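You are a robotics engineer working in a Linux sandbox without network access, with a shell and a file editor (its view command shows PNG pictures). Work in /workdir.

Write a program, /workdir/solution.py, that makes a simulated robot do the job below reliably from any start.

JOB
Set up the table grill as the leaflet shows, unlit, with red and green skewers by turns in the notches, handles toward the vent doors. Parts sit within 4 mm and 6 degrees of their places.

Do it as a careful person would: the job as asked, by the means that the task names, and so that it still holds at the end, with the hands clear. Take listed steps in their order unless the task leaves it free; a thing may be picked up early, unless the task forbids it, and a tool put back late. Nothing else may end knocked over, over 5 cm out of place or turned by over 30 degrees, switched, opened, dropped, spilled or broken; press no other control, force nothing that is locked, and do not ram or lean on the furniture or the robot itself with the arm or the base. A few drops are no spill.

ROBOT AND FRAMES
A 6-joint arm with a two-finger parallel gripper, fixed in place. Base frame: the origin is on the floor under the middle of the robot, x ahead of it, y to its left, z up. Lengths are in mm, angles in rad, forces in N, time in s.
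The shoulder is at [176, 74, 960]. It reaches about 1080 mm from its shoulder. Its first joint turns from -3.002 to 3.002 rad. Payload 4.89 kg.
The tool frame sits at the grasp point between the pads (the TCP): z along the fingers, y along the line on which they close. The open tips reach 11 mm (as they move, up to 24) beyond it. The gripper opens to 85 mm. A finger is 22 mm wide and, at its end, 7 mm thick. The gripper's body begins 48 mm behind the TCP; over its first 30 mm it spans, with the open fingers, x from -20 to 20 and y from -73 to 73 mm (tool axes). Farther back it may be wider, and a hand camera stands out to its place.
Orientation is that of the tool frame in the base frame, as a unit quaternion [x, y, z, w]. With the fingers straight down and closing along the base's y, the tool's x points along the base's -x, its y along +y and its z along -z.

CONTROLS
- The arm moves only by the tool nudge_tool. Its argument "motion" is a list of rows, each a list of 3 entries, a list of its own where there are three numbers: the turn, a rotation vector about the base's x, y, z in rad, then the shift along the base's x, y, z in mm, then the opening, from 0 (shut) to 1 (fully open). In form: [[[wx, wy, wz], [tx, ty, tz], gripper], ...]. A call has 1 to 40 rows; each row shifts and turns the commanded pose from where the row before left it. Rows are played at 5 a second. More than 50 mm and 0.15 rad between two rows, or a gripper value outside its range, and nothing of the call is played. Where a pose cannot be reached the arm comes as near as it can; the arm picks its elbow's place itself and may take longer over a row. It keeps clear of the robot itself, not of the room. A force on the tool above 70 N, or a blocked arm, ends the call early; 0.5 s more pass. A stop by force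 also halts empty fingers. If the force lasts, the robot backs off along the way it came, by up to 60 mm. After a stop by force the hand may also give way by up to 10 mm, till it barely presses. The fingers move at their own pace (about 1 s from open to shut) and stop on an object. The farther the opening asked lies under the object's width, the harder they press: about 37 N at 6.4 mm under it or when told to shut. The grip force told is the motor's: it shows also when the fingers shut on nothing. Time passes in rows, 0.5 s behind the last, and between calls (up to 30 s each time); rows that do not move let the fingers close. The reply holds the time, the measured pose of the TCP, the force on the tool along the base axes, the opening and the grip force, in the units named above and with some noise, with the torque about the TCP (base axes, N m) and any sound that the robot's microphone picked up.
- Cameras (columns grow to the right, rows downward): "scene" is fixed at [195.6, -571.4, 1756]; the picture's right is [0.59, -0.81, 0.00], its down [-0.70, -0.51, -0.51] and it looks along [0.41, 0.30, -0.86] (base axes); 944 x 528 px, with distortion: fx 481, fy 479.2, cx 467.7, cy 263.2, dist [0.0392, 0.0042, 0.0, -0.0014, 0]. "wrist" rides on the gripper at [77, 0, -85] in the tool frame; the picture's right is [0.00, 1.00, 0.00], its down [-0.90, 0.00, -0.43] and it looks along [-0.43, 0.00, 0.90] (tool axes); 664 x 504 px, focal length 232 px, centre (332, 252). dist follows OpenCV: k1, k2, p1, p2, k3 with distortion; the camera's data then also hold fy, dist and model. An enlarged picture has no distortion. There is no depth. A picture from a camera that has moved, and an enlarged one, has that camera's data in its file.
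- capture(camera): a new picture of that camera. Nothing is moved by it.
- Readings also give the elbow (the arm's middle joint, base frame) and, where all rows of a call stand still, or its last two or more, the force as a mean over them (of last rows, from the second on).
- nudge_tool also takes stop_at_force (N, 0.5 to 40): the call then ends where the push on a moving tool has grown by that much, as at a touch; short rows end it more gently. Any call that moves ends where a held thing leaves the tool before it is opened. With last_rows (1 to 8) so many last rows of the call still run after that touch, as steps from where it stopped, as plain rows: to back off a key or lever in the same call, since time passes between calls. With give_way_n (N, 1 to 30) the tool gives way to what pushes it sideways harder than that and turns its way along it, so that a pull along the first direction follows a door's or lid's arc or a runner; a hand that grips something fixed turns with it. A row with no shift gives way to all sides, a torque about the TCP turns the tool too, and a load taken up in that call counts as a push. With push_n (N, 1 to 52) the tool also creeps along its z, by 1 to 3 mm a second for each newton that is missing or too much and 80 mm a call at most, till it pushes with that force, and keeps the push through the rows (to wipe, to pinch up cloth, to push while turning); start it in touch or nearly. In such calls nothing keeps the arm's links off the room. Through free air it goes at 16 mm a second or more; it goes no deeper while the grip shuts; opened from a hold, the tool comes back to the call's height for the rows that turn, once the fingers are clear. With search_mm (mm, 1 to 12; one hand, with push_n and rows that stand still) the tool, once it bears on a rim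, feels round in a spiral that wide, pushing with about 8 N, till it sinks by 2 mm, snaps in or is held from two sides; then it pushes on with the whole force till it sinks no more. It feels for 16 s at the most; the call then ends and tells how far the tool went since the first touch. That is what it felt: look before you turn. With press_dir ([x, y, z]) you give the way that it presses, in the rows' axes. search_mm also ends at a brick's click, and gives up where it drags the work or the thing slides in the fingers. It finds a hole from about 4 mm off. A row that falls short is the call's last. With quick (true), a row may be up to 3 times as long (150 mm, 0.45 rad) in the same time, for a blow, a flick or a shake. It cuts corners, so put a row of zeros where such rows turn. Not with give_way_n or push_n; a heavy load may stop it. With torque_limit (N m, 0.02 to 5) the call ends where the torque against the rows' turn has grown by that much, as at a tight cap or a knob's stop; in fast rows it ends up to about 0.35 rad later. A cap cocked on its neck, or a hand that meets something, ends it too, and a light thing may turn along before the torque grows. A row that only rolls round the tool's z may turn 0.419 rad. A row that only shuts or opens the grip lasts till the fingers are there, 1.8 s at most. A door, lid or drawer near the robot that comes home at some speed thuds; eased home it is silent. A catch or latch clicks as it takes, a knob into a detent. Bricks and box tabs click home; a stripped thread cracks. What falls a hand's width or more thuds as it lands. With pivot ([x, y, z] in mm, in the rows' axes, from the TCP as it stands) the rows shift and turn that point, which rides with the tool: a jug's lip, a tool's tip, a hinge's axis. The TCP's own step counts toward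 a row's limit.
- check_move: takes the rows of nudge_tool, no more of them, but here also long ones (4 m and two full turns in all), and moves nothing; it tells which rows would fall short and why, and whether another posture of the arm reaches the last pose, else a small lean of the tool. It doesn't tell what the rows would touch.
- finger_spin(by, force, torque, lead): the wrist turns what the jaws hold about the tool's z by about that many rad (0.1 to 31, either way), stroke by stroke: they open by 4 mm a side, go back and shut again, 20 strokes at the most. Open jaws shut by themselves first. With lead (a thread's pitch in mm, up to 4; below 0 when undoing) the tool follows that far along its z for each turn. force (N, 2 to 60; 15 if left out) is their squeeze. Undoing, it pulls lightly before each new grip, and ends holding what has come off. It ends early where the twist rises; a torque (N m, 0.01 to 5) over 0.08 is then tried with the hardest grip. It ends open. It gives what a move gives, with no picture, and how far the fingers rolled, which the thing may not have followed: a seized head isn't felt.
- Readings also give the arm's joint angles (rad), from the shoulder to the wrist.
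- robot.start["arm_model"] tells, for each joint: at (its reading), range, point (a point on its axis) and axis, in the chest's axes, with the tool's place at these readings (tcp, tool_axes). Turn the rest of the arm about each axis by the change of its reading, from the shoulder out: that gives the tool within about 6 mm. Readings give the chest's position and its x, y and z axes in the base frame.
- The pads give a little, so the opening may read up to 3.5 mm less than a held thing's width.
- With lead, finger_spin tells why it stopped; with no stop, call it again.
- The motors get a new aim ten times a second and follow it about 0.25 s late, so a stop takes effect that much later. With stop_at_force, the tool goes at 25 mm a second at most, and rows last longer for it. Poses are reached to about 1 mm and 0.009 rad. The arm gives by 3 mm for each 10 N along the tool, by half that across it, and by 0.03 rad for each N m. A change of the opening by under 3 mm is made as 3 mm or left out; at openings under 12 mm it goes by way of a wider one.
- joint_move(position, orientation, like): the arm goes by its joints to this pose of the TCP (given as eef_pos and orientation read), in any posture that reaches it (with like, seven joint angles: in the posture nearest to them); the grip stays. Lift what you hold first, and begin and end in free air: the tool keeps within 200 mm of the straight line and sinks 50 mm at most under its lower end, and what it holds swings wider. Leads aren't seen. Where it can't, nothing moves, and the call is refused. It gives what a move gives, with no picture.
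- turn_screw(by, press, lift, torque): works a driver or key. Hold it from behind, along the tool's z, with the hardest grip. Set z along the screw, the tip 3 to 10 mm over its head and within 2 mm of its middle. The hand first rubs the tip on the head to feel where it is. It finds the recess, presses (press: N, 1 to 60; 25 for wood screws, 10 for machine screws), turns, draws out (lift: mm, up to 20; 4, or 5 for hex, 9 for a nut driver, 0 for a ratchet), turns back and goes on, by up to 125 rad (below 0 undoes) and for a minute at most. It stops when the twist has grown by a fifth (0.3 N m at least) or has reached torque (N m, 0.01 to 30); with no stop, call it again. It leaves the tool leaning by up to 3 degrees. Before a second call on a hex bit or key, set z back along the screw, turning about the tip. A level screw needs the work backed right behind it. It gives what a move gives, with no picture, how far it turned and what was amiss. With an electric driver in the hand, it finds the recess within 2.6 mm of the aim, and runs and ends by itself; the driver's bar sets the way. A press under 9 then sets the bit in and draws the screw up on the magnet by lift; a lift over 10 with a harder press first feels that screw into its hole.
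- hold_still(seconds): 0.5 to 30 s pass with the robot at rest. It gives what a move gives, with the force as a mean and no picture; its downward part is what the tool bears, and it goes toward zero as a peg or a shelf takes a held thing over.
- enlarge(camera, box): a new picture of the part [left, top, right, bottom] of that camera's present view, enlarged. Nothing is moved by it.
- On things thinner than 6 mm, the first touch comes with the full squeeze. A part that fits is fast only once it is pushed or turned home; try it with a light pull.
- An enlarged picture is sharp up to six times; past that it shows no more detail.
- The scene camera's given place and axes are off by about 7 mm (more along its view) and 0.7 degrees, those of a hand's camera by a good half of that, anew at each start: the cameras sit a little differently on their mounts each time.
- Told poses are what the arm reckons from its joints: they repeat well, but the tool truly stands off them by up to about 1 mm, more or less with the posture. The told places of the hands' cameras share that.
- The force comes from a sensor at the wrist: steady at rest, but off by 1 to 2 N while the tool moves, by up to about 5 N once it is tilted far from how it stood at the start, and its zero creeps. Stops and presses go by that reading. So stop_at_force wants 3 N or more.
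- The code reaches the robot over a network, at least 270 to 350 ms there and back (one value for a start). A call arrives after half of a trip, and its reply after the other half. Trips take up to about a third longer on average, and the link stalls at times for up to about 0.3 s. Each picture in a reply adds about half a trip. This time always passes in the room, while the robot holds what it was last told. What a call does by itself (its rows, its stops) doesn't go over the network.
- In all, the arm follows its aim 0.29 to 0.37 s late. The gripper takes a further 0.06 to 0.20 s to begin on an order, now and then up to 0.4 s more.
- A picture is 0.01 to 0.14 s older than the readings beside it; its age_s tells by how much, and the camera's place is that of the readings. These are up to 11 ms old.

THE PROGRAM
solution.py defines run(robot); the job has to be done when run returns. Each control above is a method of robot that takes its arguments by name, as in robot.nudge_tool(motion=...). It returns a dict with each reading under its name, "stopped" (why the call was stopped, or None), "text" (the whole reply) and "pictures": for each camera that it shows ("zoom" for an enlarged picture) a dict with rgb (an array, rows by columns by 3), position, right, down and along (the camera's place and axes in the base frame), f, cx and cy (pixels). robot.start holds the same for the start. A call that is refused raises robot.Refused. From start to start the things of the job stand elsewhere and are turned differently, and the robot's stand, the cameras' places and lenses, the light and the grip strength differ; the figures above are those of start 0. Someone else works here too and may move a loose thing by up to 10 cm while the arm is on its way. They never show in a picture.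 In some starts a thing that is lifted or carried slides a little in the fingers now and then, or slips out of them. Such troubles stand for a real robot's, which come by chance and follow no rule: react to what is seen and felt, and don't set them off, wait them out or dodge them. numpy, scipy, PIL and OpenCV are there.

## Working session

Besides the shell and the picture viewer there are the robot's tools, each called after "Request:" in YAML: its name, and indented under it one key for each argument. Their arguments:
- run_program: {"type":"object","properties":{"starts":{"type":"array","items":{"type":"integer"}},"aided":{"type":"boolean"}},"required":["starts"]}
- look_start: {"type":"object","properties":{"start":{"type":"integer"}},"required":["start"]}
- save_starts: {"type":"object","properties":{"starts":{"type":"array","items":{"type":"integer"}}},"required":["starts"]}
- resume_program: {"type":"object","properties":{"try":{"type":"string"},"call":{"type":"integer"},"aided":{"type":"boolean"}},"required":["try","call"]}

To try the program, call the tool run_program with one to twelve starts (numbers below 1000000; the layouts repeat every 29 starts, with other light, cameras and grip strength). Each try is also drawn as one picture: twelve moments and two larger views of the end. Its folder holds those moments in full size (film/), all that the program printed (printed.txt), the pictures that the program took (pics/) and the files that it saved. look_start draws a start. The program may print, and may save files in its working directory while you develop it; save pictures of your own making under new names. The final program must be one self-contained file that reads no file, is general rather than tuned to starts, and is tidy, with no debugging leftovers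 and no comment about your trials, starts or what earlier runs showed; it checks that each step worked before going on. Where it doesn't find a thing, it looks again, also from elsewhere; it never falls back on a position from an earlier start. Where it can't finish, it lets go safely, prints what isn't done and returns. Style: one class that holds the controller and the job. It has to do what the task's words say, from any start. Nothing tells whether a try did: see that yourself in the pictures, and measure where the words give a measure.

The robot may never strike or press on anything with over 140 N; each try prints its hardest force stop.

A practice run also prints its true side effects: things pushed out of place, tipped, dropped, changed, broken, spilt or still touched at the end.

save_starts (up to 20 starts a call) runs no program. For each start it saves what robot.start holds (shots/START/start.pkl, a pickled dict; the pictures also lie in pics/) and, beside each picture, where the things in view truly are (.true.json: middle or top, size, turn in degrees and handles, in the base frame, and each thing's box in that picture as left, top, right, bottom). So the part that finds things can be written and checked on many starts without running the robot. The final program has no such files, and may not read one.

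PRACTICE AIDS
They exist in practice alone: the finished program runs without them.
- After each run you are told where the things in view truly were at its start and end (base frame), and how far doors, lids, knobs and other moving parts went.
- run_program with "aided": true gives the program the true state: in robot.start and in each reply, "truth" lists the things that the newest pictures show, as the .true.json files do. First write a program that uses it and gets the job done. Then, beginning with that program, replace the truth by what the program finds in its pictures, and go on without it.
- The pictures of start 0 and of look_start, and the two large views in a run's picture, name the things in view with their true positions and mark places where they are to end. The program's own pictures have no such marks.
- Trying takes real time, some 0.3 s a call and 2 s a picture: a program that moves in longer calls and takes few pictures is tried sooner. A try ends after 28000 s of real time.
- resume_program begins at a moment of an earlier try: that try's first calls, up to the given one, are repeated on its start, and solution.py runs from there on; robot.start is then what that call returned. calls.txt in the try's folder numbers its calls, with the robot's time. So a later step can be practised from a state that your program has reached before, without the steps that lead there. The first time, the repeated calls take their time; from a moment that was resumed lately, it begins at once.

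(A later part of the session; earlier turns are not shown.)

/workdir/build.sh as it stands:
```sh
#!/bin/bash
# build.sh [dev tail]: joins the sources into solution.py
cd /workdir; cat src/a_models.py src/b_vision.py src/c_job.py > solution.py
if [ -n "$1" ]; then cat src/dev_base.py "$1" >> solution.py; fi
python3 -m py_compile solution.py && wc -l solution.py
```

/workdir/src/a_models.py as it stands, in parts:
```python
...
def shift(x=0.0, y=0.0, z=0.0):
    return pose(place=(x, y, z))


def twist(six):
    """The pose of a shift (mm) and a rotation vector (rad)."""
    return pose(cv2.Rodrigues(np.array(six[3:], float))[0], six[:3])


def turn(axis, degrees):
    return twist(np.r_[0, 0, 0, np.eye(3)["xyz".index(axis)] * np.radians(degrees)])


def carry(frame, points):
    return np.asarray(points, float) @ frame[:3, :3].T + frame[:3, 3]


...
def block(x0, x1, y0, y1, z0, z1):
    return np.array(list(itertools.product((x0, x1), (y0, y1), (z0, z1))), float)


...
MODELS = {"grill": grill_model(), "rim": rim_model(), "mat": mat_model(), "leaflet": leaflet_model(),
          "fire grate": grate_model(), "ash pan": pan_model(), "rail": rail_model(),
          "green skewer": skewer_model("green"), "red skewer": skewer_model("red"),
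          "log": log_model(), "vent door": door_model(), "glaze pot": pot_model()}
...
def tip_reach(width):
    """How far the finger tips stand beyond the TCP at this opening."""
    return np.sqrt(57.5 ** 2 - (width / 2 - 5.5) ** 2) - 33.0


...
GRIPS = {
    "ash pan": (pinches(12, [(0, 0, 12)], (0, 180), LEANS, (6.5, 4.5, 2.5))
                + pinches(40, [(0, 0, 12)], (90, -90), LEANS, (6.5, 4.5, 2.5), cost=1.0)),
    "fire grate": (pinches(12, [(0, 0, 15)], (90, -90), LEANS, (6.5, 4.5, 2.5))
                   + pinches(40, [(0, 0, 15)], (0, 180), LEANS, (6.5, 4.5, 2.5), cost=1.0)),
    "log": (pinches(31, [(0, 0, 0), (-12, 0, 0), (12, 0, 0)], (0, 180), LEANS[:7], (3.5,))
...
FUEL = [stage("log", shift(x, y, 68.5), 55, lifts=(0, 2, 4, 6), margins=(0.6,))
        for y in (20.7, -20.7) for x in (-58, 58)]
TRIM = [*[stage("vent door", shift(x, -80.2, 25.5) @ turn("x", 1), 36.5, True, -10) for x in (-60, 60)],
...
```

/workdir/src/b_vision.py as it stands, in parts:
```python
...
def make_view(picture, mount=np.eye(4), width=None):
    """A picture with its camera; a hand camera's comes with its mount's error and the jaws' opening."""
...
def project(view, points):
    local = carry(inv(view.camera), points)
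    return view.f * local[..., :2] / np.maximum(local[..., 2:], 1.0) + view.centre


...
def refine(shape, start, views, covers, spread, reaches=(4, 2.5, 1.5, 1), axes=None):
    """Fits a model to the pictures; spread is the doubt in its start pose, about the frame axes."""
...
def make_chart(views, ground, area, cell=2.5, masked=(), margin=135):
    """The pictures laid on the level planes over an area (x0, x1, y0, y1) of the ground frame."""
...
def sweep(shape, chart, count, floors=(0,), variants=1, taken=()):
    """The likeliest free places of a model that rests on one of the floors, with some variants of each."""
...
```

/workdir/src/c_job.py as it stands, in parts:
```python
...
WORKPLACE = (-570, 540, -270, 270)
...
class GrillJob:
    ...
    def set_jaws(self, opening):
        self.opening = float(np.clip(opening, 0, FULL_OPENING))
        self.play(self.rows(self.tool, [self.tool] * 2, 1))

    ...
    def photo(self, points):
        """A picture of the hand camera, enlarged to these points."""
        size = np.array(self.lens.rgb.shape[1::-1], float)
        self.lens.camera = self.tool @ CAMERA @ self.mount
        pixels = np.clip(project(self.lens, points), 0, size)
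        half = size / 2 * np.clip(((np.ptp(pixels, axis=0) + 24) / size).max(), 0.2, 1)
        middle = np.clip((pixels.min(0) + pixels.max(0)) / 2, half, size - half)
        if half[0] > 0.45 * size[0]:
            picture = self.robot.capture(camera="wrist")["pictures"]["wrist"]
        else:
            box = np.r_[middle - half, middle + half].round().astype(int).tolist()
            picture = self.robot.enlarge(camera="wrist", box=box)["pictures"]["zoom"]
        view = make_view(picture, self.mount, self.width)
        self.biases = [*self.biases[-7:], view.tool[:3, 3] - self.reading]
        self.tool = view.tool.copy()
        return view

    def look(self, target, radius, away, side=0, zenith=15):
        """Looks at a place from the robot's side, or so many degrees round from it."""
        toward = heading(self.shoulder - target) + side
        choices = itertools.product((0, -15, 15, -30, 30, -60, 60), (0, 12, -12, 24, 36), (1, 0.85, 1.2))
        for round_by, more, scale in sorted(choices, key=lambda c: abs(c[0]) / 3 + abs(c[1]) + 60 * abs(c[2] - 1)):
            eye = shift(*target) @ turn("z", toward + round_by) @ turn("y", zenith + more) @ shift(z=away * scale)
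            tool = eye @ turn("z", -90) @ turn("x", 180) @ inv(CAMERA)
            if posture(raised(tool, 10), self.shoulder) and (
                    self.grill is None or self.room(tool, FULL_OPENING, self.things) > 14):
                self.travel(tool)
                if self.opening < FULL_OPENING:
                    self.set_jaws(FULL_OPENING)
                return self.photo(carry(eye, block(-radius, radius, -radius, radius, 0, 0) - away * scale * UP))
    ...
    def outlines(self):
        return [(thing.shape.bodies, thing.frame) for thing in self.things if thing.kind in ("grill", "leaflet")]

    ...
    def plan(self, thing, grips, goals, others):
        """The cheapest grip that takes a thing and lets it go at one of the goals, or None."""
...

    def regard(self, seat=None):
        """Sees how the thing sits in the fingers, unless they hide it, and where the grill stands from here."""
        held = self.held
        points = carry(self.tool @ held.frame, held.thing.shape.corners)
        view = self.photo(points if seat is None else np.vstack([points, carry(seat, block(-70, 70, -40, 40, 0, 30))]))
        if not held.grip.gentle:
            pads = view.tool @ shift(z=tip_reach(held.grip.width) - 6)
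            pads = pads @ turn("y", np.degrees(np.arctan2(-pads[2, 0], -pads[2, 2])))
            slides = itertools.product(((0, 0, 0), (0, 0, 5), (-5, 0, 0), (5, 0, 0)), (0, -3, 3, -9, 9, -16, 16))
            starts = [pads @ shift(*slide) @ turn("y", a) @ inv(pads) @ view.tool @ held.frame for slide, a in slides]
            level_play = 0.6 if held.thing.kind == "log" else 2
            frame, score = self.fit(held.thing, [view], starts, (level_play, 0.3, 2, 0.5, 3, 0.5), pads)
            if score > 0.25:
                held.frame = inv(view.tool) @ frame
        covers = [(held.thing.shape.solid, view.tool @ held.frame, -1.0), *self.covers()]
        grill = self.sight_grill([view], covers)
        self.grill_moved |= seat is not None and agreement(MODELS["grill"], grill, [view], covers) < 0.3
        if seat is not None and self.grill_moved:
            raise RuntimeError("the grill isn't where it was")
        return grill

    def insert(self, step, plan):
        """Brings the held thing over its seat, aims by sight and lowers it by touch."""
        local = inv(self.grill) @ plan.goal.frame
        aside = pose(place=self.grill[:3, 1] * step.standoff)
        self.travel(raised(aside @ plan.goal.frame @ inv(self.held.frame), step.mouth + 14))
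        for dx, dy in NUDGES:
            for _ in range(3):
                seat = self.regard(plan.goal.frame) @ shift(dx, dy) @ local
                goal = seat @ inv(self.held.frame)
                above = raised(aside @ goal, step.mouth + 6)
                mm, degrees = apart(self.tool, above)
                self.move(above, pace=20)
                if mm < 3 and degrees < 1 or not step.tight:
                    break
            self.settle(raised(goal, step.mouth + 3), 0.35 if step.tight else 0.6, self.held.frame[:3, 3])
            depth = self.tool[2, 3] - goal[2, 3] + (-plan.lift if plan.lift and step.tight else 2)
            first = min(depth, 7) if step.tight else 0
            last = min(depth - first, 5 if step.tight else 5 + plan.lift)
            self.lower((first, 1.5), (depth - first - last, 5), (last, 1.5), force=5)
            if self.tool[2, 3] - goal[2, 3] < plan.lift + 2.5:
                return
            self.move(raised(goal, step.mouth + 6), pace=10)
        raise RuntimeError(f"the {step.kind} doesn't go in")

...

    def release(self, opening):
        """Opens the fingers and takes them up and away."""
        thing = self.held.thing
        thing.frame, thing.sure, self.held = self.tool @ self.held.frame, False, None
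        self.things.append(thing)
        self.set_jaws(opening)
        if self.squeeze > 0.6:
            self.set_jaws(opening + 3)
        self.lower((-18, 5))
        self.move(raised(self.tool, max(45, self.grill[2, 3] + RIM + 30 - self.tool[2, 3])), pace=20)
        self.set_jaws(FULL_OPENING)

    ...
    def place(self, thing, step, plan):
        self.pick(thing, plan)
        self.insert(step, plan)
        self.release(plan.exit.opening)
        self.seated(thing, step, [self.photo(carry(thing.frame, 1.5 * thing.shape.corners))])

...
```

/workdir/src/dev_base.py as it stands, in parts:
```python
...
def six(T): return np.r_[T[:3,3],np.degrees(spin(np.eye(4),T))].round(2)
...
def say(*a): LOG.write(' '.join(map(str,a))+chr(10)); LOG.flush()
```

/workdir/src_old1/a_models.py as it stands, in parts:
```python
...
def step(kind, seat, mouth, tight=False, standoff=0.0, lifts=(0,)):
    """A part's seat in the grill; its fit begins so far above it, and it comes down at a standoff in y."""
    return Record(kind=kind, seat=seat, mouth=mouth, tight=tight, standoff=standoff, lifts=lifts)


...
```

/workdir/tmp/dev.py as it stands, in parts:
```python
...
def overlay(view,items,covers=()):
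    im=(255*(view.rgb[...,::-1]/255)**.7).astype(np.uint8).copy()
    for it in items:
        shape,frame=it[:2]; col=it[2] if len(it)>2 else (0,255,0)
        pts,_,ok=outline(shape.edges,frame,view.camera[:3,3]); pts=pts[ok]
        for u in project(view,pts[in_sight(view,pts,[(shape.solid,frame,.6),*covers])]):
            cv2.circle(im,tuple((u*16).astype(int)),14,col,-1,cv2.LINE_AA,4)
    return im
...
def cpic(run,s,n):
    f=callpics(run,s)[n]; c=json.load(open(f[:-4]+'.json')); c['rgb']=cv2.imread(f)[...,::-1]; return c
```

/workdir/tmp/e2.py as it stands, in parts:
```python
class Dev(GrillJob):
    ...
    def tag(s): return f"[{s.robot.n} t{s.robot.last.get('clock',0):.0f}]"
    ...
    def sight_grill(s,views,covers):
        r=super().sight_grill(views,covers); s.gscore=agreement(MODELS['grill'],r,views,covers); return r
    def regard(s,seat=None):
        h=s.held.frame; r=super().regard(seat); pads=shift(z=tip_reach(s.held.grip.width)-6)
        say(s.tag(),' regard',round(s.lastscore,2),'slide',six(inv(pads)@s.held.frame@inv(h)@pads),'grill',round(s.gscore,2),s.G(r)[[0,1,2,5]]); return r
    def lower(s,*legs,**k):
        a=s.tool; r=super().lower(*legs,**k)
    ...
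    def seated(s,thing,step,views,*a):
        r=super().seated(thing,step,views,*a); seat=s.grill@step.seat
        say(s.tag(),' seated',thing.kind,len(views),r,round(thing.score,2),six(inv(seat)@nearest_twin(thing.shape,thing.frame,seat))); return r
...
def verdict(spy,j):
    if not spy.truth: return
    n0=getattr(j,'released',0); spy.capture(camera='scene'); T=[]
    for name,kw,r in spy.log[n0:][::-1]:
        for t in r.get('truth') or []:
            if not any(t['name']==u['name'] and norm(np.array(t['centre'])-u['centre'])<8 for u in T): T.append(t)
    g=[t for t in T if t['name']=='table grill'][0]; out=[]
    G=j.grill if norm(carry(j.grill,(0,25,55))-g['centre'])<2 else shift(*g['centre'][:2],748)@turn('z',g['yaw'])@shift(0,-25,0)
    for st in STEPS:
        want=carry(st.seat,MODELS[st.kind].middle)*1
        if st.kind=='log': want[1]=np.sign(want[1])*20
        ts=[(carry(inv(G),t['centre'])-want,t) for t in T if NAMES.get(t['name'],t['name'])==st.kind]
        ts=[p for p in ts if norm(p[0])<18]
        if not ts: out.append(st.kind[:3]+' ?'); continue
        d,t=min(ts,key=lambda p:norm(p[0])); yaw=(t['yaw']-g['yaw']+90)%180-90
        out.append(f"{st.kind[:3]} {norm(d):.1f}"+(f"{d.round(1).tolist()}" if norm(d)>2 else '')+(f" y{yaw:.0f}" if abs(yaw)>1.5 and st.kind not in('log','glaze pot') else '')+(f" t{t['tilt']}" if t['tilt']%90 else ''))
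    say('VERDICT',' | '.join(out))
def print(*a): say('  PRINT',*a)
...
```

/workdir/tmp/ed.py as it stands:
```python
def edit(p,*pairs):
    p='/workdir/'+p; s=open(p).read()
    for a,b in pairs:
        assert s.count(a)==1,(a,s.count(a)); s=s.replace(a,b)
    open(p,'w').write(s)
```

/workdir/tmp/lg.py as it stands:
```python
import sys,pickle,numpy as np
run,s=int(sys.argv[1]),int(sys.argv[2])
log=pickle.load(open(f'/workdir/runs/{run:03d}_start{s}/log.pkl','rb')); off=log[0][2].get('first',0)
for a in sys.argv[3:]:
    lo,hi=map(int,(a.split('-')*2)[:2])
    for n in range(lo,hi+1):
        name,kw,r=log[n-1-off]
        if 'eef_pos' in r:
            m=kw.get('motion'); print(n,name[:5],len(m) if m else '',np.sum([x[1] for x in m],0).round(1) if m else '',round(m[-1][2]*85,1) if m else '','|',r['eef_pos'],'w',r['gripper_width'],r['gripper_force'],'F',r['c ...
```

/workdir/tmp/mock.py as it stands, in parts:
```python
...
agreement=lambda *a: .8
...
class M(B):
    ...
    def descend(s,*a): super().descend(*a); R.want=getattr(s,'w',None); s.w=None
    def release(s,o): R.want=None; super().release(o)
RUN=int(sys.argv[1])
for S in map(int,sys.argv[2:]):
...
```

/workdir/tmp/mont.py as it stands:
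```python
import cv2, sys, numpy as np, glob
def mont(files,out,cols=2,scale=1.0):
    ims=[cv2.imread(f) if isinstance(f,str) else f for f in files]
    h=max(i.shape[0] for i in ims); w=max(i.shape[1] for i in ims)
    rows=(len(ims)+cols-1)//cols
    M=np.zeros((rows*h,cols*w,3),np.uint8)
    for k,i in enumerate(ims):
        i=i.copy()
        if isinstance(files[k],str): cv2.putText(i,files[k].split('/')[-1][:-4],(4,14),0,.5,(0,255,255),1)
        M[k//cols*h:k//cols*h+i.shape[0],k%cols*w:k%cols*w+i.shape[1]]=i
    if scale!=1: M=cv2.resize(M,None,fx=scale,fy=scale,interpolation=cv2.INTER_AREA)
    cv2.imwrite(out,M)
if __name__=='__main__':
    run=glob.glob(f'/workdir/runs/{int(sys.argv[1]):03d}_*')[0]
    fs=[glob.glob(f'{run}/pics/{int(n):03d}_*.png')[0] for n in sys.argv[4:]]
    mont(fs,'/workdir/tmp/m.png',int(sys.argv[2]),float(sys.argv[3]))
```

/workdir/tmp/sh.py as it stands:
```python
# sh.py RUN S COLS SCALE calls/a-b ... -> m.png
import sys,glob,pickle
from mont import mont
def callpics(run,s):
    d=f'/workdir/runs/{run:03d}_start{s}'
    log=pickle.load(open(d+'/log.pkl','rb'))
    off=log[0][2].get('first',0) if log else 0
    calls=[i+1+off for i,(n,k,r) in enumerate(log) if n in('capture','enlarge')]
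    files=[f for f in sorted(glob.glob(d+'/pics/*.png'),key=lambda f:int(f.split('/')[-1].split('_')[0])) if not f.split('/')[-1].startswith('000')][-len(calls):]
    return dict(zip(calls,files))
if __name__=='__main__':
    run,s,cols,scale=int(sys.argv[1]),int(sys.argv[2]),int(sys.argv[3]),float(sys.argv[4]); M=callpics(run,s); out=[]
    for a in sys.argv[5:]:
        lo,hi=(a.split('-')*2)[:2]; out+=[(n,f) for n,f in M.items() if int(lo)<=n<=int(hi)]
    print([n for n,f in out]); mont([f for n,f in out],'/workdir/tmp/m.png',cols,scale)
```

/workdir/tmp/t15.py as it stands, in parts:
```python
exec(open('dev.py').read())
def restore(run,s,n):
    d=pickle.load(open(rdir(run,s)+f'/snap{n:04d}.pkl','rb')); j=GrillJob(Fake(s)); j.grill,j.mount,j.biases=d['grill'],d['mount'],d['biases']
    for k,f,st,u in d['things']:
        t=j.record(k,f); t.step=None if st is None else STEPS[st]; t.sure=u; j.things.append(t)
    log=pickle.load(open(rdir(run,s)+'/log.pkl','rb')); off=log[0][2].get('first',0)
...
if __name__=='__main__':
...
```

View /workdir/runs/017_start1/film.png

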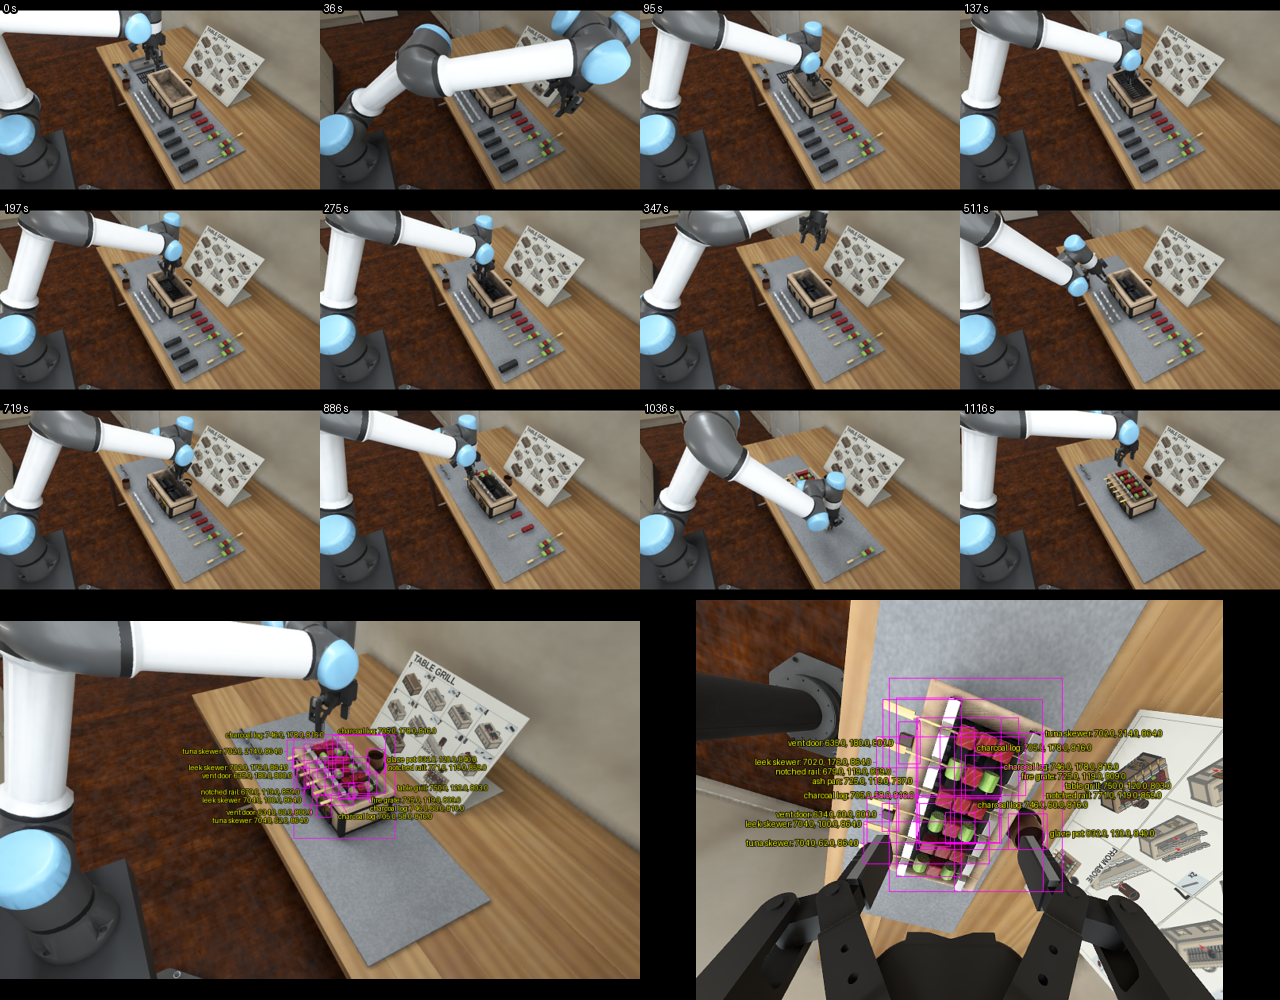

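```bash
cd /workdir && for s in 1 4 7 18; do echo == $s; awk '/INSTALL log/{p=1} /INSTALL vent/{p=0} p' runs/017_start$s/dev.txt | grep -v "INSTALL\|picked" | sed 's/^\[\([0-9]*\) t[0-9]*\]/\1/; s/  */ /g' | cut -c1-150; done
```

```text
== 1
68 plan c5.2 w31 lean 0/0 roll -0.4/-1.5 in 7.0 out 2.0@32 lift 6 at [ 200.02 -135.36 13.4 ]
70 approach 0.02 [ 0. 0. 0. 0. 0. -0.]
70 SETBACK the log has moved
 PRINT Setback: the log has moved
74 locate [ 164.54 -108.43 13.4 -0. 0. -92.77] 0.75
74 plan c5.5 w31 lean 0/0 roll -0.3/-1.5 in 7.0 out 2.0@32 lift 6 at [ 164.54 -108.43 13.4 ]
76 approach 0.78 [ 0.11 0.24 -0.66 0.1 -0.34 -0.04]
83 regard 0.65 slide [-0.16 -0.52 -0.04 -0.22 0.18 -0.17] grill 0.72 [-0.61 0.44 -0.19 -0.03]
87 lower True 59.8 went [ -0.1 0. -54.8] F [-0.3, 0.8, 0.4] thing [-58.51 21.47 71.34 0.51 -0.1 0.23]
92 seated log 1 True 0.53 [-0.19 0.39 -0.03 -0.01 0. -1.26]
92 plan c5.5 w31 lean 0/0 roll -0.5/1.5 in 7.0 out 2.0@32 lift 6 at [ 263.97 -135.4 13.4 ]
94 approach 0.77 [ 0.93 -0.41 -0.62 0.06 -0.38 0. ]
101 regard 0.67 slide [ 0.61 -0.5 0.15 -0.26 0.56 0. ] grill 0.78 [-0.63 -0.82 -0.08 0.02]
107 lower True 59.8 went [ -0.1 -0.7 -54.3] F [-0.2, 1.0, 0.8] thing [ 57.4 18.91 71.92 -0.14 0.11 179.81]
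112 seated log 1 True 0.56 [ 1.31 0.19 -0.01 0.01 -0.01 0.14]
112 plan c5.4 w31 lean 0/0 roll -0.6/-1.5 in 7.0 out 2.0@32 lift 6 at [ 328.05 -135.45 13.4 ]
114 approach 0.76 [ 0.9 -0.68 -0.64 0.06 -0.38 -0.04]
121 regard 0.69 slide [ 0.58 -0.46 -0.75 0.02 0.52 0.11] grill 0.75 [ 0.03 0.37 -0.18 0.05]
124 lower True 59.9 went [ -0. -0.2 -54.3] F [1.4, 0.3, 0.5] thing [-58.02 -20.19 71.96 -0.31 -0.03 0.19]
129 seated log 1 True 0.47 [-0.89 0.53 -0.01 0.02 0. 0.96]
129 plan c5.4 w31 lean 0/0 roll -0.7/1.5 in 7.0 out 2.0@32 lift 6 at [ 392.1 -135.36 13.4 ]
131 approach 0.77 [ 0.99 -0.37 -0.61 0.06 -0.36 0.02]
138 regard 0.71 slide [ 0.29 -0.51 -0.75 -0.34 0.45 0.08] grill 0.76 [ 1.89 -0.67 -0.09 0.06]
141 lower True 60.3 went [ -0.1 0.5 -54.8] F [0.5, 0.5, 0.6] thing [ 59.46 -20.82 71.96 -0.07 -0.36 -179.94]
146 seated log 1 True 0.54 [ 2.22 1.09 -0.02 0.01 -0.01 0.83]
150 seated log 2 True 0.57 [ 1.44 -0.03 1.45 -0.29 -0.69 -1.35]
150 seated log 2 True 0.54 [ 1.12 0.06 0.55 -0.02 0.12 0.32]
150 seated log 2 True 0.62 [ 1.48 0.62 2.02 0.63 -0.92 0.83]
150 seated log 2 True 0.55 [2.92 1.13 0.42 0.6 0.24 0.8 ]
== 4
60 plan c5.0 w31 lean 0/0 roll -0.1/-1.2 in 7.0 out 2.0@32 lift 6 at [ 199.73 -134.64 13.4 ]
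62 approach 0.77 [ 0.64 0.51 -0.54 0.04 -0.29 0.01]
69 regard 0.59 slide [-0.22 -0.17 0.61 -0.26 -0.33 -0.18] grill 0.71 [-0.27 0.31 0.15 0.04]
72 lower True 59.7 went [ 0.1 0.2 -55.5] F [-1.2, 1.1, 1.2] thing [-58.44 21.19 70.86 0.32 -0.05 0.25]
77 seated log 1 True 0.59 [-0.37 -1.82 -0.03 -0. -0.04 -0.18]
77 plan c5.1 w31 lean 0/0 roll -0.2/-1.4 in 7.0 out 2.0@32 lift 6 at [ 263.87 -134.56 13.4 ]
79 approach 0.76 [ 0.61 0.37 -0.62 0.02 -0.36 0. ]
86 regard 0.51 slide [ 0.42 -0.19 -0.67 0.13 0.36 -0.06] grill 0.73 [0.58 0.2 0.44 0.2 ]
89 lower True 60.1 went [ -0. -0.4 -54.7] F [-1.2, 0.7, 0.6] thing [58.16 20.59 72.37 0.25 0.21 0.29]
94 seated log 1 True 0.64 [-1.57 -1.31 -0.04 0. 0. 0.27]
94 plan c5.1 w31 lean 0/0 roll -0.3/-1.2 in 7.0 out 2.0@32 lift 6 at [ 328.02 -134.67 13.4 ]
96 approach 0.77 [ 0.21 0.12 -0.68 0.04 -0.1 0.16]
103 regard 0.69 slide [-0.44 -0.14 0.48 -0.11 0.79 -0.07] grill 0.75 [-0.45 0.05 0.19 0.01]
107 lower True 60.5 went [ -0.2 0.8 -56.1] F [0.8, -0.8, 0.7] thing [-58.69 -19.55 71.08 -0.18 0.23 -0.21]
112 seated log 1 True 0.44 [-1.22 -1.05 -0.01 0. -0.02 0.19]
112 plan c5.2 w31 lean 0/0 roll -0.5/-1.4 in 7.0 out 2.0@32 lift 6 at [ 392.02 -134.75 13.4 ]
114 approach 0.78 [ 0.33 0.35 -0.55 0.03 -0.28 0.12]
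121 regard 0.65 slide [ 0.5 -0.16 0.07 -0.23 -0.55 0.04] grill 0.8 [ 0.43 -0.04 0.28 0.22]
125 lower True 59.8 went [ 0.2 -0.2 -54.7] F [0.8, -0.6, 0.3] thing [ 58.26 -20.67 71.83 -0.08 -0.27 0.03]
130 seated log 1 True 0.55 [-0.59 -2.18 -0.03 -0. 0.01 -0.15]
134 seated log 2 True 0.63 [ 0.94 1.29 1.01 0.1 -0.94 -0.05]
134 seated log 2 True 0.58 [-1.88 -1.62 1.24 0.04 0.49 0.43]
134 seated log 2 True 0.54 [ 1.1 -0.76 1.91 1.34 -1.15 0.22]
134 seated log 2 True 0.55 [-0.47 -2.32 0.64 -0.29 0.64 -0.13]
== 7
87 plan c5.2 w31 lean 0/0 roll -0.3/-1.5 in 7.0 out 2.0@32 lift 6 at [ 199.71 -135.32 13.4 ]
89 approach 0.78 [-0.1 0.08 -0.67 0.06 -0.18 -0.04]
96 regard 0.65 slide [ 0.55 -0.44 -0.21 -0.08 0.43 -0.12] grill 0.71 [-0.47 0.44 0.17 -0.02]
102 lower True 59.7 went [ 0.1 0.1 -55.3] F [-1.1, -0.6, 0.2] thing [-58.32 21.64 71.12 0.31 0.11 -0.12]
107 seated log 1 True 0.61 [-0.42 -1.63 -0.04 -0. -0.02 -0.05]
107 plan c5.2 w31 lean 0/0 roll -0.4/1.5 in 7.0 out 2.0@32 lift 6 at [ 263.74 -135.33 13.4 ]
109 approach 0.78 [ 0.27 0.11 -0.66 0.03 -0.14 0.01]
116 regard 0.68 slide [ 0.44 -0.34 -0.42 -0.12 0.3 0.04] grill 0.8 [-0.02 -0.3 0.13 0. ]
123 lower True 60.8 went [ -0.4 -0.9 -56.3] F [-0.3, 0.2, 0.2] thing [ 57.96 19.82 71.11 0.21 -0.49 179.98]
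128 seated log 1 True 0.54 [ 1.42 0.16 0. -0.02 -0.01 0.24]
128 plan c5.2 w31 lean 0/0 roll -0.5/-1.5 in 7.0 out 2.0@32 lift 6 at [ 327.79 -135.37 13.4 ]
130 approach 0.77 [-0.07 -0.06 -0.72 0.03 -0.26 0.02]
137 regard 0.69 slide [ 0.31 -0.37 0.41 -0.09 0.04 -0.14] grill 0.72 [0. 0.33 0.11 0. ]
143 lower True 60.4 went [ 0.1 0.2 -55.9] F [0.7, 1.2, 0.2] thing [-57.57 -20.23 71.14 -0.05 -0.14 0.01]
148 seated log 1 True 0.51 [ 0.52 -2.35 -0.02 0. 0.02 0. ]
148 plan c5.2 w31 lean 0/0 roll -0.6/1.5 in 7.0 out 2.0@32 lift 6 at [ 391.69 -135.49 13.4 ]
150 approach 0.78 [ 0.17 -0.15 -0.66 0.04 -0.17 -0.05]
157 regard 0.73 slide [ 0.89 -0.4 -0.57 -0.18 0.8 -0.02] grill 0.74 [ 0.33 -0.33 0.25 0.02]
160 lower True 60.6 went [ -0. 0.1 -55.7] F [0.5, 1.5, 0.0] thing [ 58.15 -20.78 71.7 0.32 0.11 179.93]
165 seated log 1 True 0.6 [ 2.07 0.62 -0. 0.01 -0. 0.67]
169 seated log 2 True 0.58 [ 0.99 -0.34 2.01 -0.73 -0.48 -0.41]
169 seated log 2 True 0.54 [ 0.81 1.25 -0. -0.21 0.51 0.14]
169 seated log 2 True 0.58 [ 1.72 -2.43 0.94 -0.16 -0.77 -0.05]
169 seated log 2 True 0.53 [1.56 0.7 0.44 0.82 0.23 0.63]
== 18
104 plan c5.2 w31 lean 0/0 roll -0.3/-1.5 in 7.0 out 2.0@32 lift 6 at [ 199.8 -135.02 13.4 ]
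106 approach 0.77 [ 0.21 0.42 -0.63 0.03 -0.36 -0.09]
113 regard 0.66 slide [-0.73 -0.32 0.31 -0.09 -0.36 -0.25] grill 0.7 [-0.39 -0. 0.34 -0.01]
117 lower True 60.1 went [ 0.1 0.4 -56.4] F [-0.8, 0.9, 1.4] thing [-58.68 20.87 70.53 0.34 0.19 0.13]
122 seated log 1 True 0.54 [-0.25 -2.1 -0.02 -0. -0.02 -0.4 ]
122 plan c5.2 w31 lean 0/0 roll -0.4/1.5 in 7.0 out 2.0@32 lift 6 at [ 264.01 -135.02 13.4 ]
124 approach 0.78 [ 0.45 -0.03 -0.62 -0. -0.33 -0.08]
131 regard 0.67 slide [ 0.37 -0.2 -1.26 -0.22 -0.05 -0. ] grill 0.79 [ 0.68 -0.47 0.15 0.03]
138 lower True 60.5 went [ -0.2 0.2 -54.4] F [-1.0, 0.3, 0.7] thing [ 58.21 20.09 72.71 0.12 0.16 179.89]
143 seated log 1 True 0.51 [ 0.51 0.15 0.01 0. -0.01 -0.18]
143 plan c5.2 w31 lean 0/0 roll -0.5/-1.5 in 7.0 out 2.0@32 lift 6 at [ 328.35 -135.08 13.4 ]
145 approach 0.78 [ 0.4 -0.04 -0.53 0.02 -0.29 0.05]
152 regard 0.73 slide [-0.35 -0.3 0.5 -0.38 0.33 -0.02] grill 0.75 [-0.61 -0.08 0.13 0.05]
158 lower True 60.3 went [ 0.1 0.2 -55.8] F [1.0, -0.6, 0.5] thing [-58.54 -21.08 71.13 -0.21 0.09 -0.1 ]
163 seated log 1 True 0.42 [-0.12 -2.06 -0.01 -0.01 -0.01 0.27]
163 plan c5.2 w31 lean 0/0 roll -0.6/1.5 in 7.0 out 2.0@32 lift 6 at [ 392.14 -135.05 13.4 ]
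165 approach 0.79 [ 0.27 0.07 -0.63 0.01 -0.05 -0.06]
172 regard 0.64 slide [ 0.35 -0.33 -0.51 -0.27 0.56 -0.06] grill 0.73 [ 0.01 -0.49 0.28 0.02]
175 lower True 60.9 went [ 0.4 0.7 -56.7] F [0.6, -1.4, 0.7] thing [ 58.33 -20.93 70.99 -0.17 0.36 179.79]
180 seated log 1 True 0.46 [ 0.78 1.81 0.01 0.02 -0.01 0.09]
184 seated log 2 True 0.57 [ 1.39 -1.02 1.91 -0.56 -0.08 -0.27]
184 seated log 2 True 0.49 [-1.08 0.14 1.63 -0.24 0.62 0.1 ]
184 seated log 2 False 0.52 [ 1.61 -2.18 2.27 -0.38 -0.45 0.21]
184 seated log 2 True 0.46 [ 0.1 1.78 -0.01 0.34 0.77 0.11]
188 locate [-58.14 -22.68 68.37 0.56 -0.01 0.2 ] 0.62
188 seated log 2 True 0.62 [ 0.03 -2.05 -0.15 0.49 -0.03 0.2 ]
```

```bash
cd /workdir/tmp && python3 lg.py 17 4 69-77 | cut -c1-150; python3 lg.py 17 4 123-130 | cut -c1-150; python3 lg.py 17 1 138-146 | cut -c1-150; python3 sh.py 17 1 2 1.0 138 146 83 92
```

```text
70 nudge 2 [ 0.2  0.3 -7. ] 0.0 | [756.1, -165.0, 899.8] w 31.0 37.8 F [-0.2, -0.2, -0.4] [0.04, -0.04, 0.03] 
71 nudge 2 [ 0.3  0.4 -3.5] 0.0 | [756.5, -164.3, 896.0] w 31.0 38.4 F [-0.5, 0.1, -0.3] [-0.02, -0.08, 0.04] 
72 nudge 18 [  0.    0.  -59.7] 0.0 | [756.6, -164.5, 840.5] w 31.0 37.9 F [-1.2, 1.1, 1.2] [-0.09, -0.12, 0.01] stopped in row 18: the force on the t
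73 nudge 2 [0. 0. 0.] 32.2 | [756.6, -164.3, 840.9] w 32.4 0.0 F [-0.6, 0.6, 2.7] [-0.1, -0.06, -0.01] 
74 nudge 4 [ 0.  0. 18.] 32.2 | [756.3, -164.2, 858.2] w 32.4 0.1 F [-0.5, 0.2, -0.6] [-0.01, -0.07, -0.01] 
75 nudge 4 [ 0.  0. 45.] 32.2 | [756.5, -164.5, 903.1] w 32.4 0.2 F [-0.3, 0.8, -0.5] [-0.1, -0.05, 0.0] 
76 nudge 2 [0. 0. 0.] 85.0 | [756.5, -164.5, 903.0] w 85.0 0.0 F [-0.3, 0.7, -0.4] [-0.1, -0.04, 0.0] 
123 nudge 2 [ 0.2  0.8 -2.8] 0.0 | [646.5, -219.7, 896.6] w 31.0 37.3 F [0.9, 0.1, -0.3] [-0.01, 0.13, 0.02] 
124 nudge 2 [-0.3 -0.2 -0.8] 0.0 | [646.7, -219.6, 895.6] w 31.0 38.3 F [0.1, 0.0, -0.6] [0.0, 0.03, 0.03] 
125 nudge 18 [  0.    0.  -59.8] 0.0 | [646.4, -219.6, 840.9] w 31.0 37.6 F [0.8, -0.6, 0.3] [-0.02, 0.06, 0.03] stopped in row 18: the force on the t
126 nudge 2 [0. 0. 0.] 32.2 | [646.5, -219.6, 841.3] w 32.4 0.1 F [0.8, -0.1, 1.0] [-0.01, 0.05, 0.02] 
127 nudge 4 [ 0.  0. 18.] 32.2 | [646.1, -219.3, 858.8] w 32.4 0.0 F [0.0, 0.3, -0.7] [-0.04, -0.01, -0.01] 
128 nudge 4 [ 0.  0. 45.] 32.2 | [645.8, -219.4, 903.7] w 32.4 0.0 F [0.2, 0.6, -0.9] [-0.09, 0.03, 0.0] 
129 nudge 2 [0. 0. 0.] 85.0 | [645.8, -219.4, 903.6] w 85.3 0.0 F [0.0, 0.4, -0.7] [-0.06, 0.01, 0.0] 
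139 nudge 2 [-0.2 -2.5 -8.6] 0.0 | [704.3, 57.3, 897.2] w 30.8 21.5 F [0.7, 1.2, 0.2] [-0.17, 0.09, 0.01] 
140 nudge 2 [ 0.2  0.8 -2.8] 0.0 | [704.6, 58.4, 894.7] w 30.8 21.3 F [0.3, 0.7, 0.3] [-0.1, 0.03, 0.01] 
141 nudge 18 [  0.    0.  -60.3] 0.0 | [705.1, 58.5, 839.9] w 30.8 22.1 F [0.5, 0.5, 0.6] [-0.06, 0.02, 0.0] stopped in row 18: the force on the tool 
142 nudge 2 [0. 0. 0.] 32.2 | [705.3, 58.4, 840.2] w 32.5 0.0 F [1.1, 0.6, 0.9] [-0.08, 0.01, 0.0] 
143 nudge 4 [ 0.  0. 18.] 32.2 | [704.6, 58.6, 857.8] w 32.8 0.1 F [-0.2, 0.6, -0.5] [-0.09, -0.04, -0.02] 
144 nudge 4 [ 0.  0. 45.] 32.2 | [704.8, 58.7, 902.7] w 32.8 0.0 F [0.2, 0.6, -0.4] [-0.09, 0.03, -0.01] 
145 nudge 2 [0. 0. 0.] 85.0 | [704.9, 58.7, 902.5] w 85.2 0.1 F [0.2, 0.6, -0.5] [-0.09, 0.02, -0.01] 
[138, 146, 83, 92]
```

View /workdir/tmp/m.png

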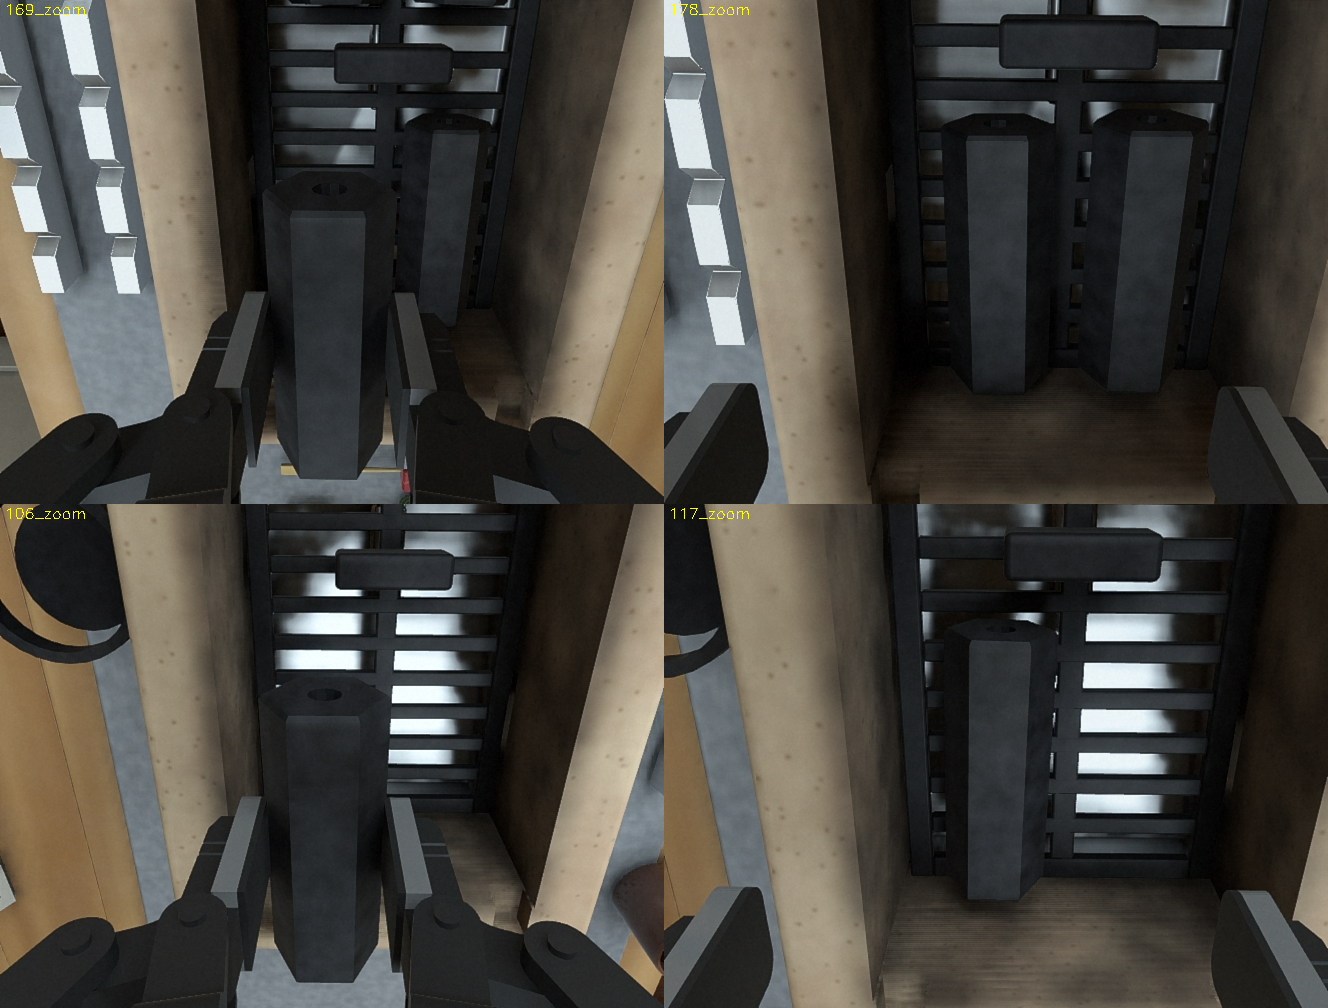

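```bash
cd /workdir && python3 - <<'E'
exec(open('tmp/ed.py').read())
edit('src/a_models.py',('for y in (20.7, -20.7)','for y in (20.3, -20.3)'))
edit('src/c_job.py',
('''        covers = [(held.thing.shape.solid, view.tool @ held.frame, -1.0), *self.covers()]
        grill = self.sight_grill([view], covers)
        self.grill_moved |= seat is not None and agreement(MODELS["grill"], grill, [view], covers) < 0.3
        if seat is not None and self.grill_moved:
            raise RuntimeError("the grill isn't where it was")
        return grill
''','''        return view

    def aim(self, seat):
        """Where the grill stands as seen from over a seat, with a thing in the hand."""
        views = [self.regard(carry(seat, block(-70, 70, -40, 40, 0, 30)))]
        if views[0].f > 1.2 * self.lens.f:
            views.append(self.photo(carry(self.grill, MODELS["grill"].corners)))
        covers = [(self.held.thing.shape.solid, views[0].tool @ self.held.frame, -1.0), *self.covers()]
        grill = self.sight_grill(views, covers)
        self.grill_moved = agreement(MODELS["grill"], grill, views, covers) < 0.3
        if self.grill_moved:
            raise RuntimeError("the grill isn't where it was")
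        return grill
'''),
('''    def regard(self, seat=None):
        """Sees how the thing sits in the fingers, unless they hide it, and where the grill stands from here."""
        held = self.held
        points = carry(self.tool @ held.frame, held.thing.shape.corners)
        view = self.photo(points if seat is None else np.vstack([points, carry(seat, block(-70, 70, -40, 40, 0, 30))]))
''','''    def regard(self, *also):
        """Sees how the thing sits in the fingers, unless they hide it, in a picture that also shows these points."""
        held = self.held
        view = self.photo(np.vstack([carry(self.tool @ held.frame, held.thing.shape.corners), *also]))
'''),
('seat = self.regard(plan.goal.frame) @','seat = self.aim(plan.goal.frame) @'),
('''    def release(self, opening):
        """Opens the fingers and takes them up and away."""
        thing = self.held.thing
        thing.frame, thing.sure, self.held = self.tool @ self.held.frame, False, None
        self.things.append(thing)
        self.set_jaws(opening)
''','''    def release(self, opening, square=False):
        """Opens the fingers, squares up the thing with a second pinch if asked, and takes them up and away."""
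        thing, width = self.held.thing, self.held.grip.width
        thing.frame, thing.sure, self.held = self.tool @ self.held.frame, False, None
        self.things.append(thing)
        self.set_jaws(opening)
        if square:
            self.set_jaws(width - 3)
            self.set_jaws(opening)
'''),
('''        self.release(plan.exit.opening)
        self.seated(''','''        self.release(plan.exit.opening, square=step.kind == "log")
        self.seated('''),
)
edit('tmp/e2.py',
('''    def regard(s,seat=None):
        h=s.held.frame; r=super().regard(seat); pads=shift(z=tip_reach(s.held.grip.width)-6)
        say(s.tag(),' regard',round(s.lastscore,2),'slide',six(inv(pads)@s.held.frame@inv(h)@pads),'grill',round(s.gscore,2),s.G(r)[[0,1,2,5]]); return r
''','''    def regard(s,*a):
        h=s.held.frame; r=super().regard(*a); pads=shift(z=tip_reach(s.held.grip.width)-6)
        if not s.held.grip.gentle: say(s.tag(),' regard',round(s.lastscore,2),'slide',six(inv(pads)@s.held.frame@inv(h)@pads))
        return r
    def aim(s,seat):
        r=super().aim(seat); say(s.tag(),' grill',round(s.gscore,2),s.G(r)[[0,1,2,5]]); return r
'''),
('''    def release(s,o):
        super().release(o);''','''    def release(s,o,**k):
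        super().release(o,**k);'''),
('''    G=j.grill if norm(carry(j.grill,(0,25,55))-g['centre'])<2 else shift(*g['centre'][:2],748)@turn('z',g['yaw'])@shift(0,-25,0)
''','''    d=np.array(g['centre'])-carry(j.grill,(0,25,55)); say('grill error',-d.round(1))
    G=shift(*(d-np.clip(d,-.3,.3)*(1,1,0)))@j.grill; R=[]
'''),
('''        out.append(f"{st.kind[:3]} {norm(d):.1f}"+(f"{d.round(1).tolist()}" if norm(d)>2 else '')''','''        R.append((st.kind,want,d,yaw,t['tilt'])); pickle.dump(R,open('verdict.pkl','wb'))
        out.append(f"{st.kind[:3]} {norm(d):.1f}"+(f"{d.round(1).tolist()}" if norm(d)>2.2 else '')'''),
('''(f" t{t['tilt']}" if t['tilt']%90 else '')''','''(f" t{t['tilt']}" if t['tilt']%90>3 else '')'''),
)
edit('tmp/mock.py',('def release(s,o): R.want=None; super().release(o)','def release(s,o,**k): R.want=None; super().release(o,**k)'))
E
./build.sh tmp/e2.py && OMP_NUM_THREADS=1 python3 tmp/mock.py 16 0 7; awk '/INSTALL vent/{p=1} /INSTALL rail/{p=0} p' runs/017_start1/dev.txt | sed 's/^\[\([0-9]*\) t[0-9]*\]/\1/; s/  */ /g' | cut -c1-170; head -3 runs/017_start1/dev.txt
```

```text
1563 solution.py
0 done 17 sim 783 cpu 13
7 done 17 sim 844 cpu 11
150 INSTALL vent door [-60. -80.2]
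160 stock rail:0.82 rail:0.80 green:0.79 green:0.77 red s:0.73 green:0.72 red s:0.70 red s:0.69 vent :0.64 glaze:0.58
166 search_grill []
170 locate [-474.57 -155.26 -7.72 45.59 29.78 61.35] 0.81
170 plan c4.4 w56 lean 17/67 roll -0.5/0.3 in 3.4 out 5.0@66 lift 0 at [-474.57 -155.26 -7.72]
172 approach 0.69 [-0.22 0.17 -0.21 0.3 -0.08 -0.09]
177 picked width 56.0 cmd 0.0 N 21.5
179 regard 0.65 slide [ 0.02 -0.1 -1.65 0.04 -3.82 -0.21] grill 0.0 [ 0. 0. 0. -0.]
181 lower False 25 went [ -0.4 0.4 -24.8] F [1.3, -2.8, 0.0] thing [ 312.86 -119.43 1.14 -24.98 25.51 -87.95]
185 INSTALL vent door [-60. -80.2]
195 stock vent :0.83 rail:0.81 green:0.77 green:0.77 rail:0.77 red s:0.75 green:0.73 red s:0.70 red s:0.69 glaze:0.56 vent :0.31
199 locate [ 311.89 -119.61 1.14 -69.2 68.99 -70.18] 0.82
199 plan c2.0 w16 lean 62/29 roll 0.4/0.1 in 6.4 out 5.0@26 lift 0 at [ 311.89 -119.61 1.14]
201 approach 0.77 [ 0.55 -0.04 -0.55 0.21 -0.23 0.11]
206 picked width 15.9 cmd 0.0 N 21.8
208 regard 0.78 slide [ 0.26 -0.28 -1.1 0.33 -0.19 0.05] grill 0.81 [-0.52 0.16 -0.15 0.03]
210 regard 0.79 slide [ 0.53 -0.01 -0.7 -0.03 -0.23 0.03] grill 0.81 [-0.35 0.01 -0.28 -0.01]
214 lower True 41.7 went [ -0.4 0.3 -38.2] F [0.6, -0.7, 1.9] thing [-60.62 -79.72 26.73 1.14 0.05 0.06]
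219 seated vent door 1 True 0.73 [ 0.26 1.08 0.48 2.06 0. -0.04]
219 INSTALL vent door [ 60. -80.2]
223 locate [409.12 91.26 -16.59 -1.07 106.97 143.57] 0.2
223 SETBACK the vent door isn't where it was
 PRINT Setback: the vent door isn't where it was
223 INSTALL vent door [ 60. -80.2]
233 stock rail:0.85 rail:0.81 green:0.78 green:0.77 red s:0.75 green:0.72 red s:0.71 red s:0.69 glaze:0.56
239 search_grill []
239 SETBACK found no vent door
 PRINT Setback: found no vent door
239 INSTALL vent door [ 60. -80.2]
249 stock rail:0.81 rail:0.79 green:0.72 green:0.70 red s:0.70 red s:0.67 green:0.66 red s:0.64 glaze:0.62 vent :0.32
253 locate [-295.1 -144.16 -1.33 1.37 -0.79 -0.34] 0.57
253 plan c2.0 w16 lean 29/29 roll 0.5/-0.2 in 6.4 out 5.0@26 lift 0 at [-295.1 -144.16 -1.33]
255 approach 0.78 [-0.33 -0.64 1.12 -0.62 0.54 0.17]
260 picked width 15.9 cmd 0.0 N 22.0
262 regard 0.79 slide [ 1.36 -0.22 -0.41 -0.05 -1.42 0.24] grill 0.76 [-0.48 -0.04 -0.33 0.1 ]
264 regard 0.75 slide [-0.45 -0.1 0.38 -0.16 1.15 0.1 ] grill 0.73 [-0.71 -0.37 -0.45 0.12]
266 regard 0.8 slide [ 0.45 -0.1 -0.3 -0.24 -1.19 -0.28] grill 0.74 [-0.44 -0.15 -0.27 0.11]
273 lower True 41.5 went [ -0.2 0.4 -38.8] F [0.4, -0.3, 2.8] thing [ 59.35 -79.4 25.92 1. 0.14 -0.17]
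278 seated vent door 1 True 0.75 [ 0.17 1.03 0.49 2.06 -0. -0.08]
[12 t31] INSTALL ash pan [0. 0.]
[22 t50]  stock fire :0.87 ash p:0.81 rail:0.81 rail:0.80 log:0.79 log:0.77 green:0.77 green:0.76 red s:0.74 log:0.72 green:0.71 red s:0.69 red s:0.69 vent :0.68 log:0.68 glaze:0.59
[22 t50]  plan c3.0 w40 lean 0/0 roll -1.1/-0.0 in 6.8 out 5.0@50 lift 0 at [-374.69   24.74    0.  ]
```

```bash
cd /workdir/tmp && cat > t20.py <<'E'
exec(open('t15.py').read().split("if __name__")[0])
from sh import callpics
cp=callpics(17,1); sh=MODELS['vent door']
for snap,(a,b) in ((12,(13,22)),(150,(151,160)),(223,(224,233)),(239,(240,249))):
    j=restore(17,1,150 if snap==12 else snap); views=[make_view(cpic(17,1,n),j.mount,85) for n in cp if a<=n<=b]
    j.things=[t for t in j.things if t.step or t.kind not in GRIPS]; cov=j.covers()
    true=j.grill@twist([-295.3,-144.3,0,0,0,0]); mat=[t for t in j.things if t.kind=='mat'][0]
    f=refine(sh,true,views,cov,(4,4,5,8,8,6),(5,3,2,1.5,1))
    print(snap,len(views),six(inv(mat.frame)@true)[:3],'true',round(agreement(sh,true,views,cov),2),'refined',six(inv(true)@f),round(agreement(sh,f,views,cov),2))
    chart=make_chart(views,j.grill,WORKPLACE,2.5,j.outlines())
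    gs=sweep(sh,chart,4,(0,-8),10,[])
    print('  ',[(six(inv(j.grill)@g.frame)[:4].round().tolist(),round(float(g.score),2)) for g in gs if norm(g.frame[:3,3]-true[:3,3])<50][:5])
    print('  ',sorted({round(float(g.score),2) for g in gs})[::-3])
ims=[]
for v in views:
    c=project(v,carry(true,sh.middle)).astype(int)
    if 40<c[0]<620 and 40<c[1]<460: ims.append(cv2.resize(overlay(v,[(sh,true)],cov)[c[1]-40:c[1]+40,c[0]-40:c[0]+40],None,fx=5,fy=5,interpolation=cv2.INTER_CUBIC))
cv2.imwrite('m.png',np.hstack(ims))
E
OMP_NUM_THREADS=1 python3 t20.py
```

```text
12 5 [-295.   -125.24    0.26] true 0.23 refined [-1.51 -1.38  0.38 -0.7   2.91 -1.54] 0.28
   [([-296.0, -143.0, 0.0, 0.0], 0.36)]
   [0.78, 0.54, 0.41, 0.35]
150 5 [-295.   -125.24    0.26] true 0.23 refined [-0.01  0.17  0.28  1.78  0.74  0.3 ] 0.33
   [([-296.0, -143.0, 0.0, 0.0], 0.36)]
   [0.77, 0.54, 0.46, 0.4, 0.36]
223 5 [-295.   -125.24    0.26] true 0.23 refined [0.08 0.08 0.96 1.95 1.33 0.32] 0.33
   [([-296.0, -145.0, 0.0, 0.0], 0.36)]
   [0.42, 0.38]
239 5 [-295.   -125.24    0.26] true 0.23 refined [ 0.84  2.31  1.09  4.34 -0.51  1.12] 0.33
   [([-296.0, -143.0, 0.0, 0.0], 0.37), ([-294.0, -143.0, 0.0, 0.0], 0.37), ([-296.0, -145.0, -8.0, 0.0], 0.36), ([-294.0, -145.0, -8.0, 0.0], 0.35)]
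   [0.37, 0.34]
```

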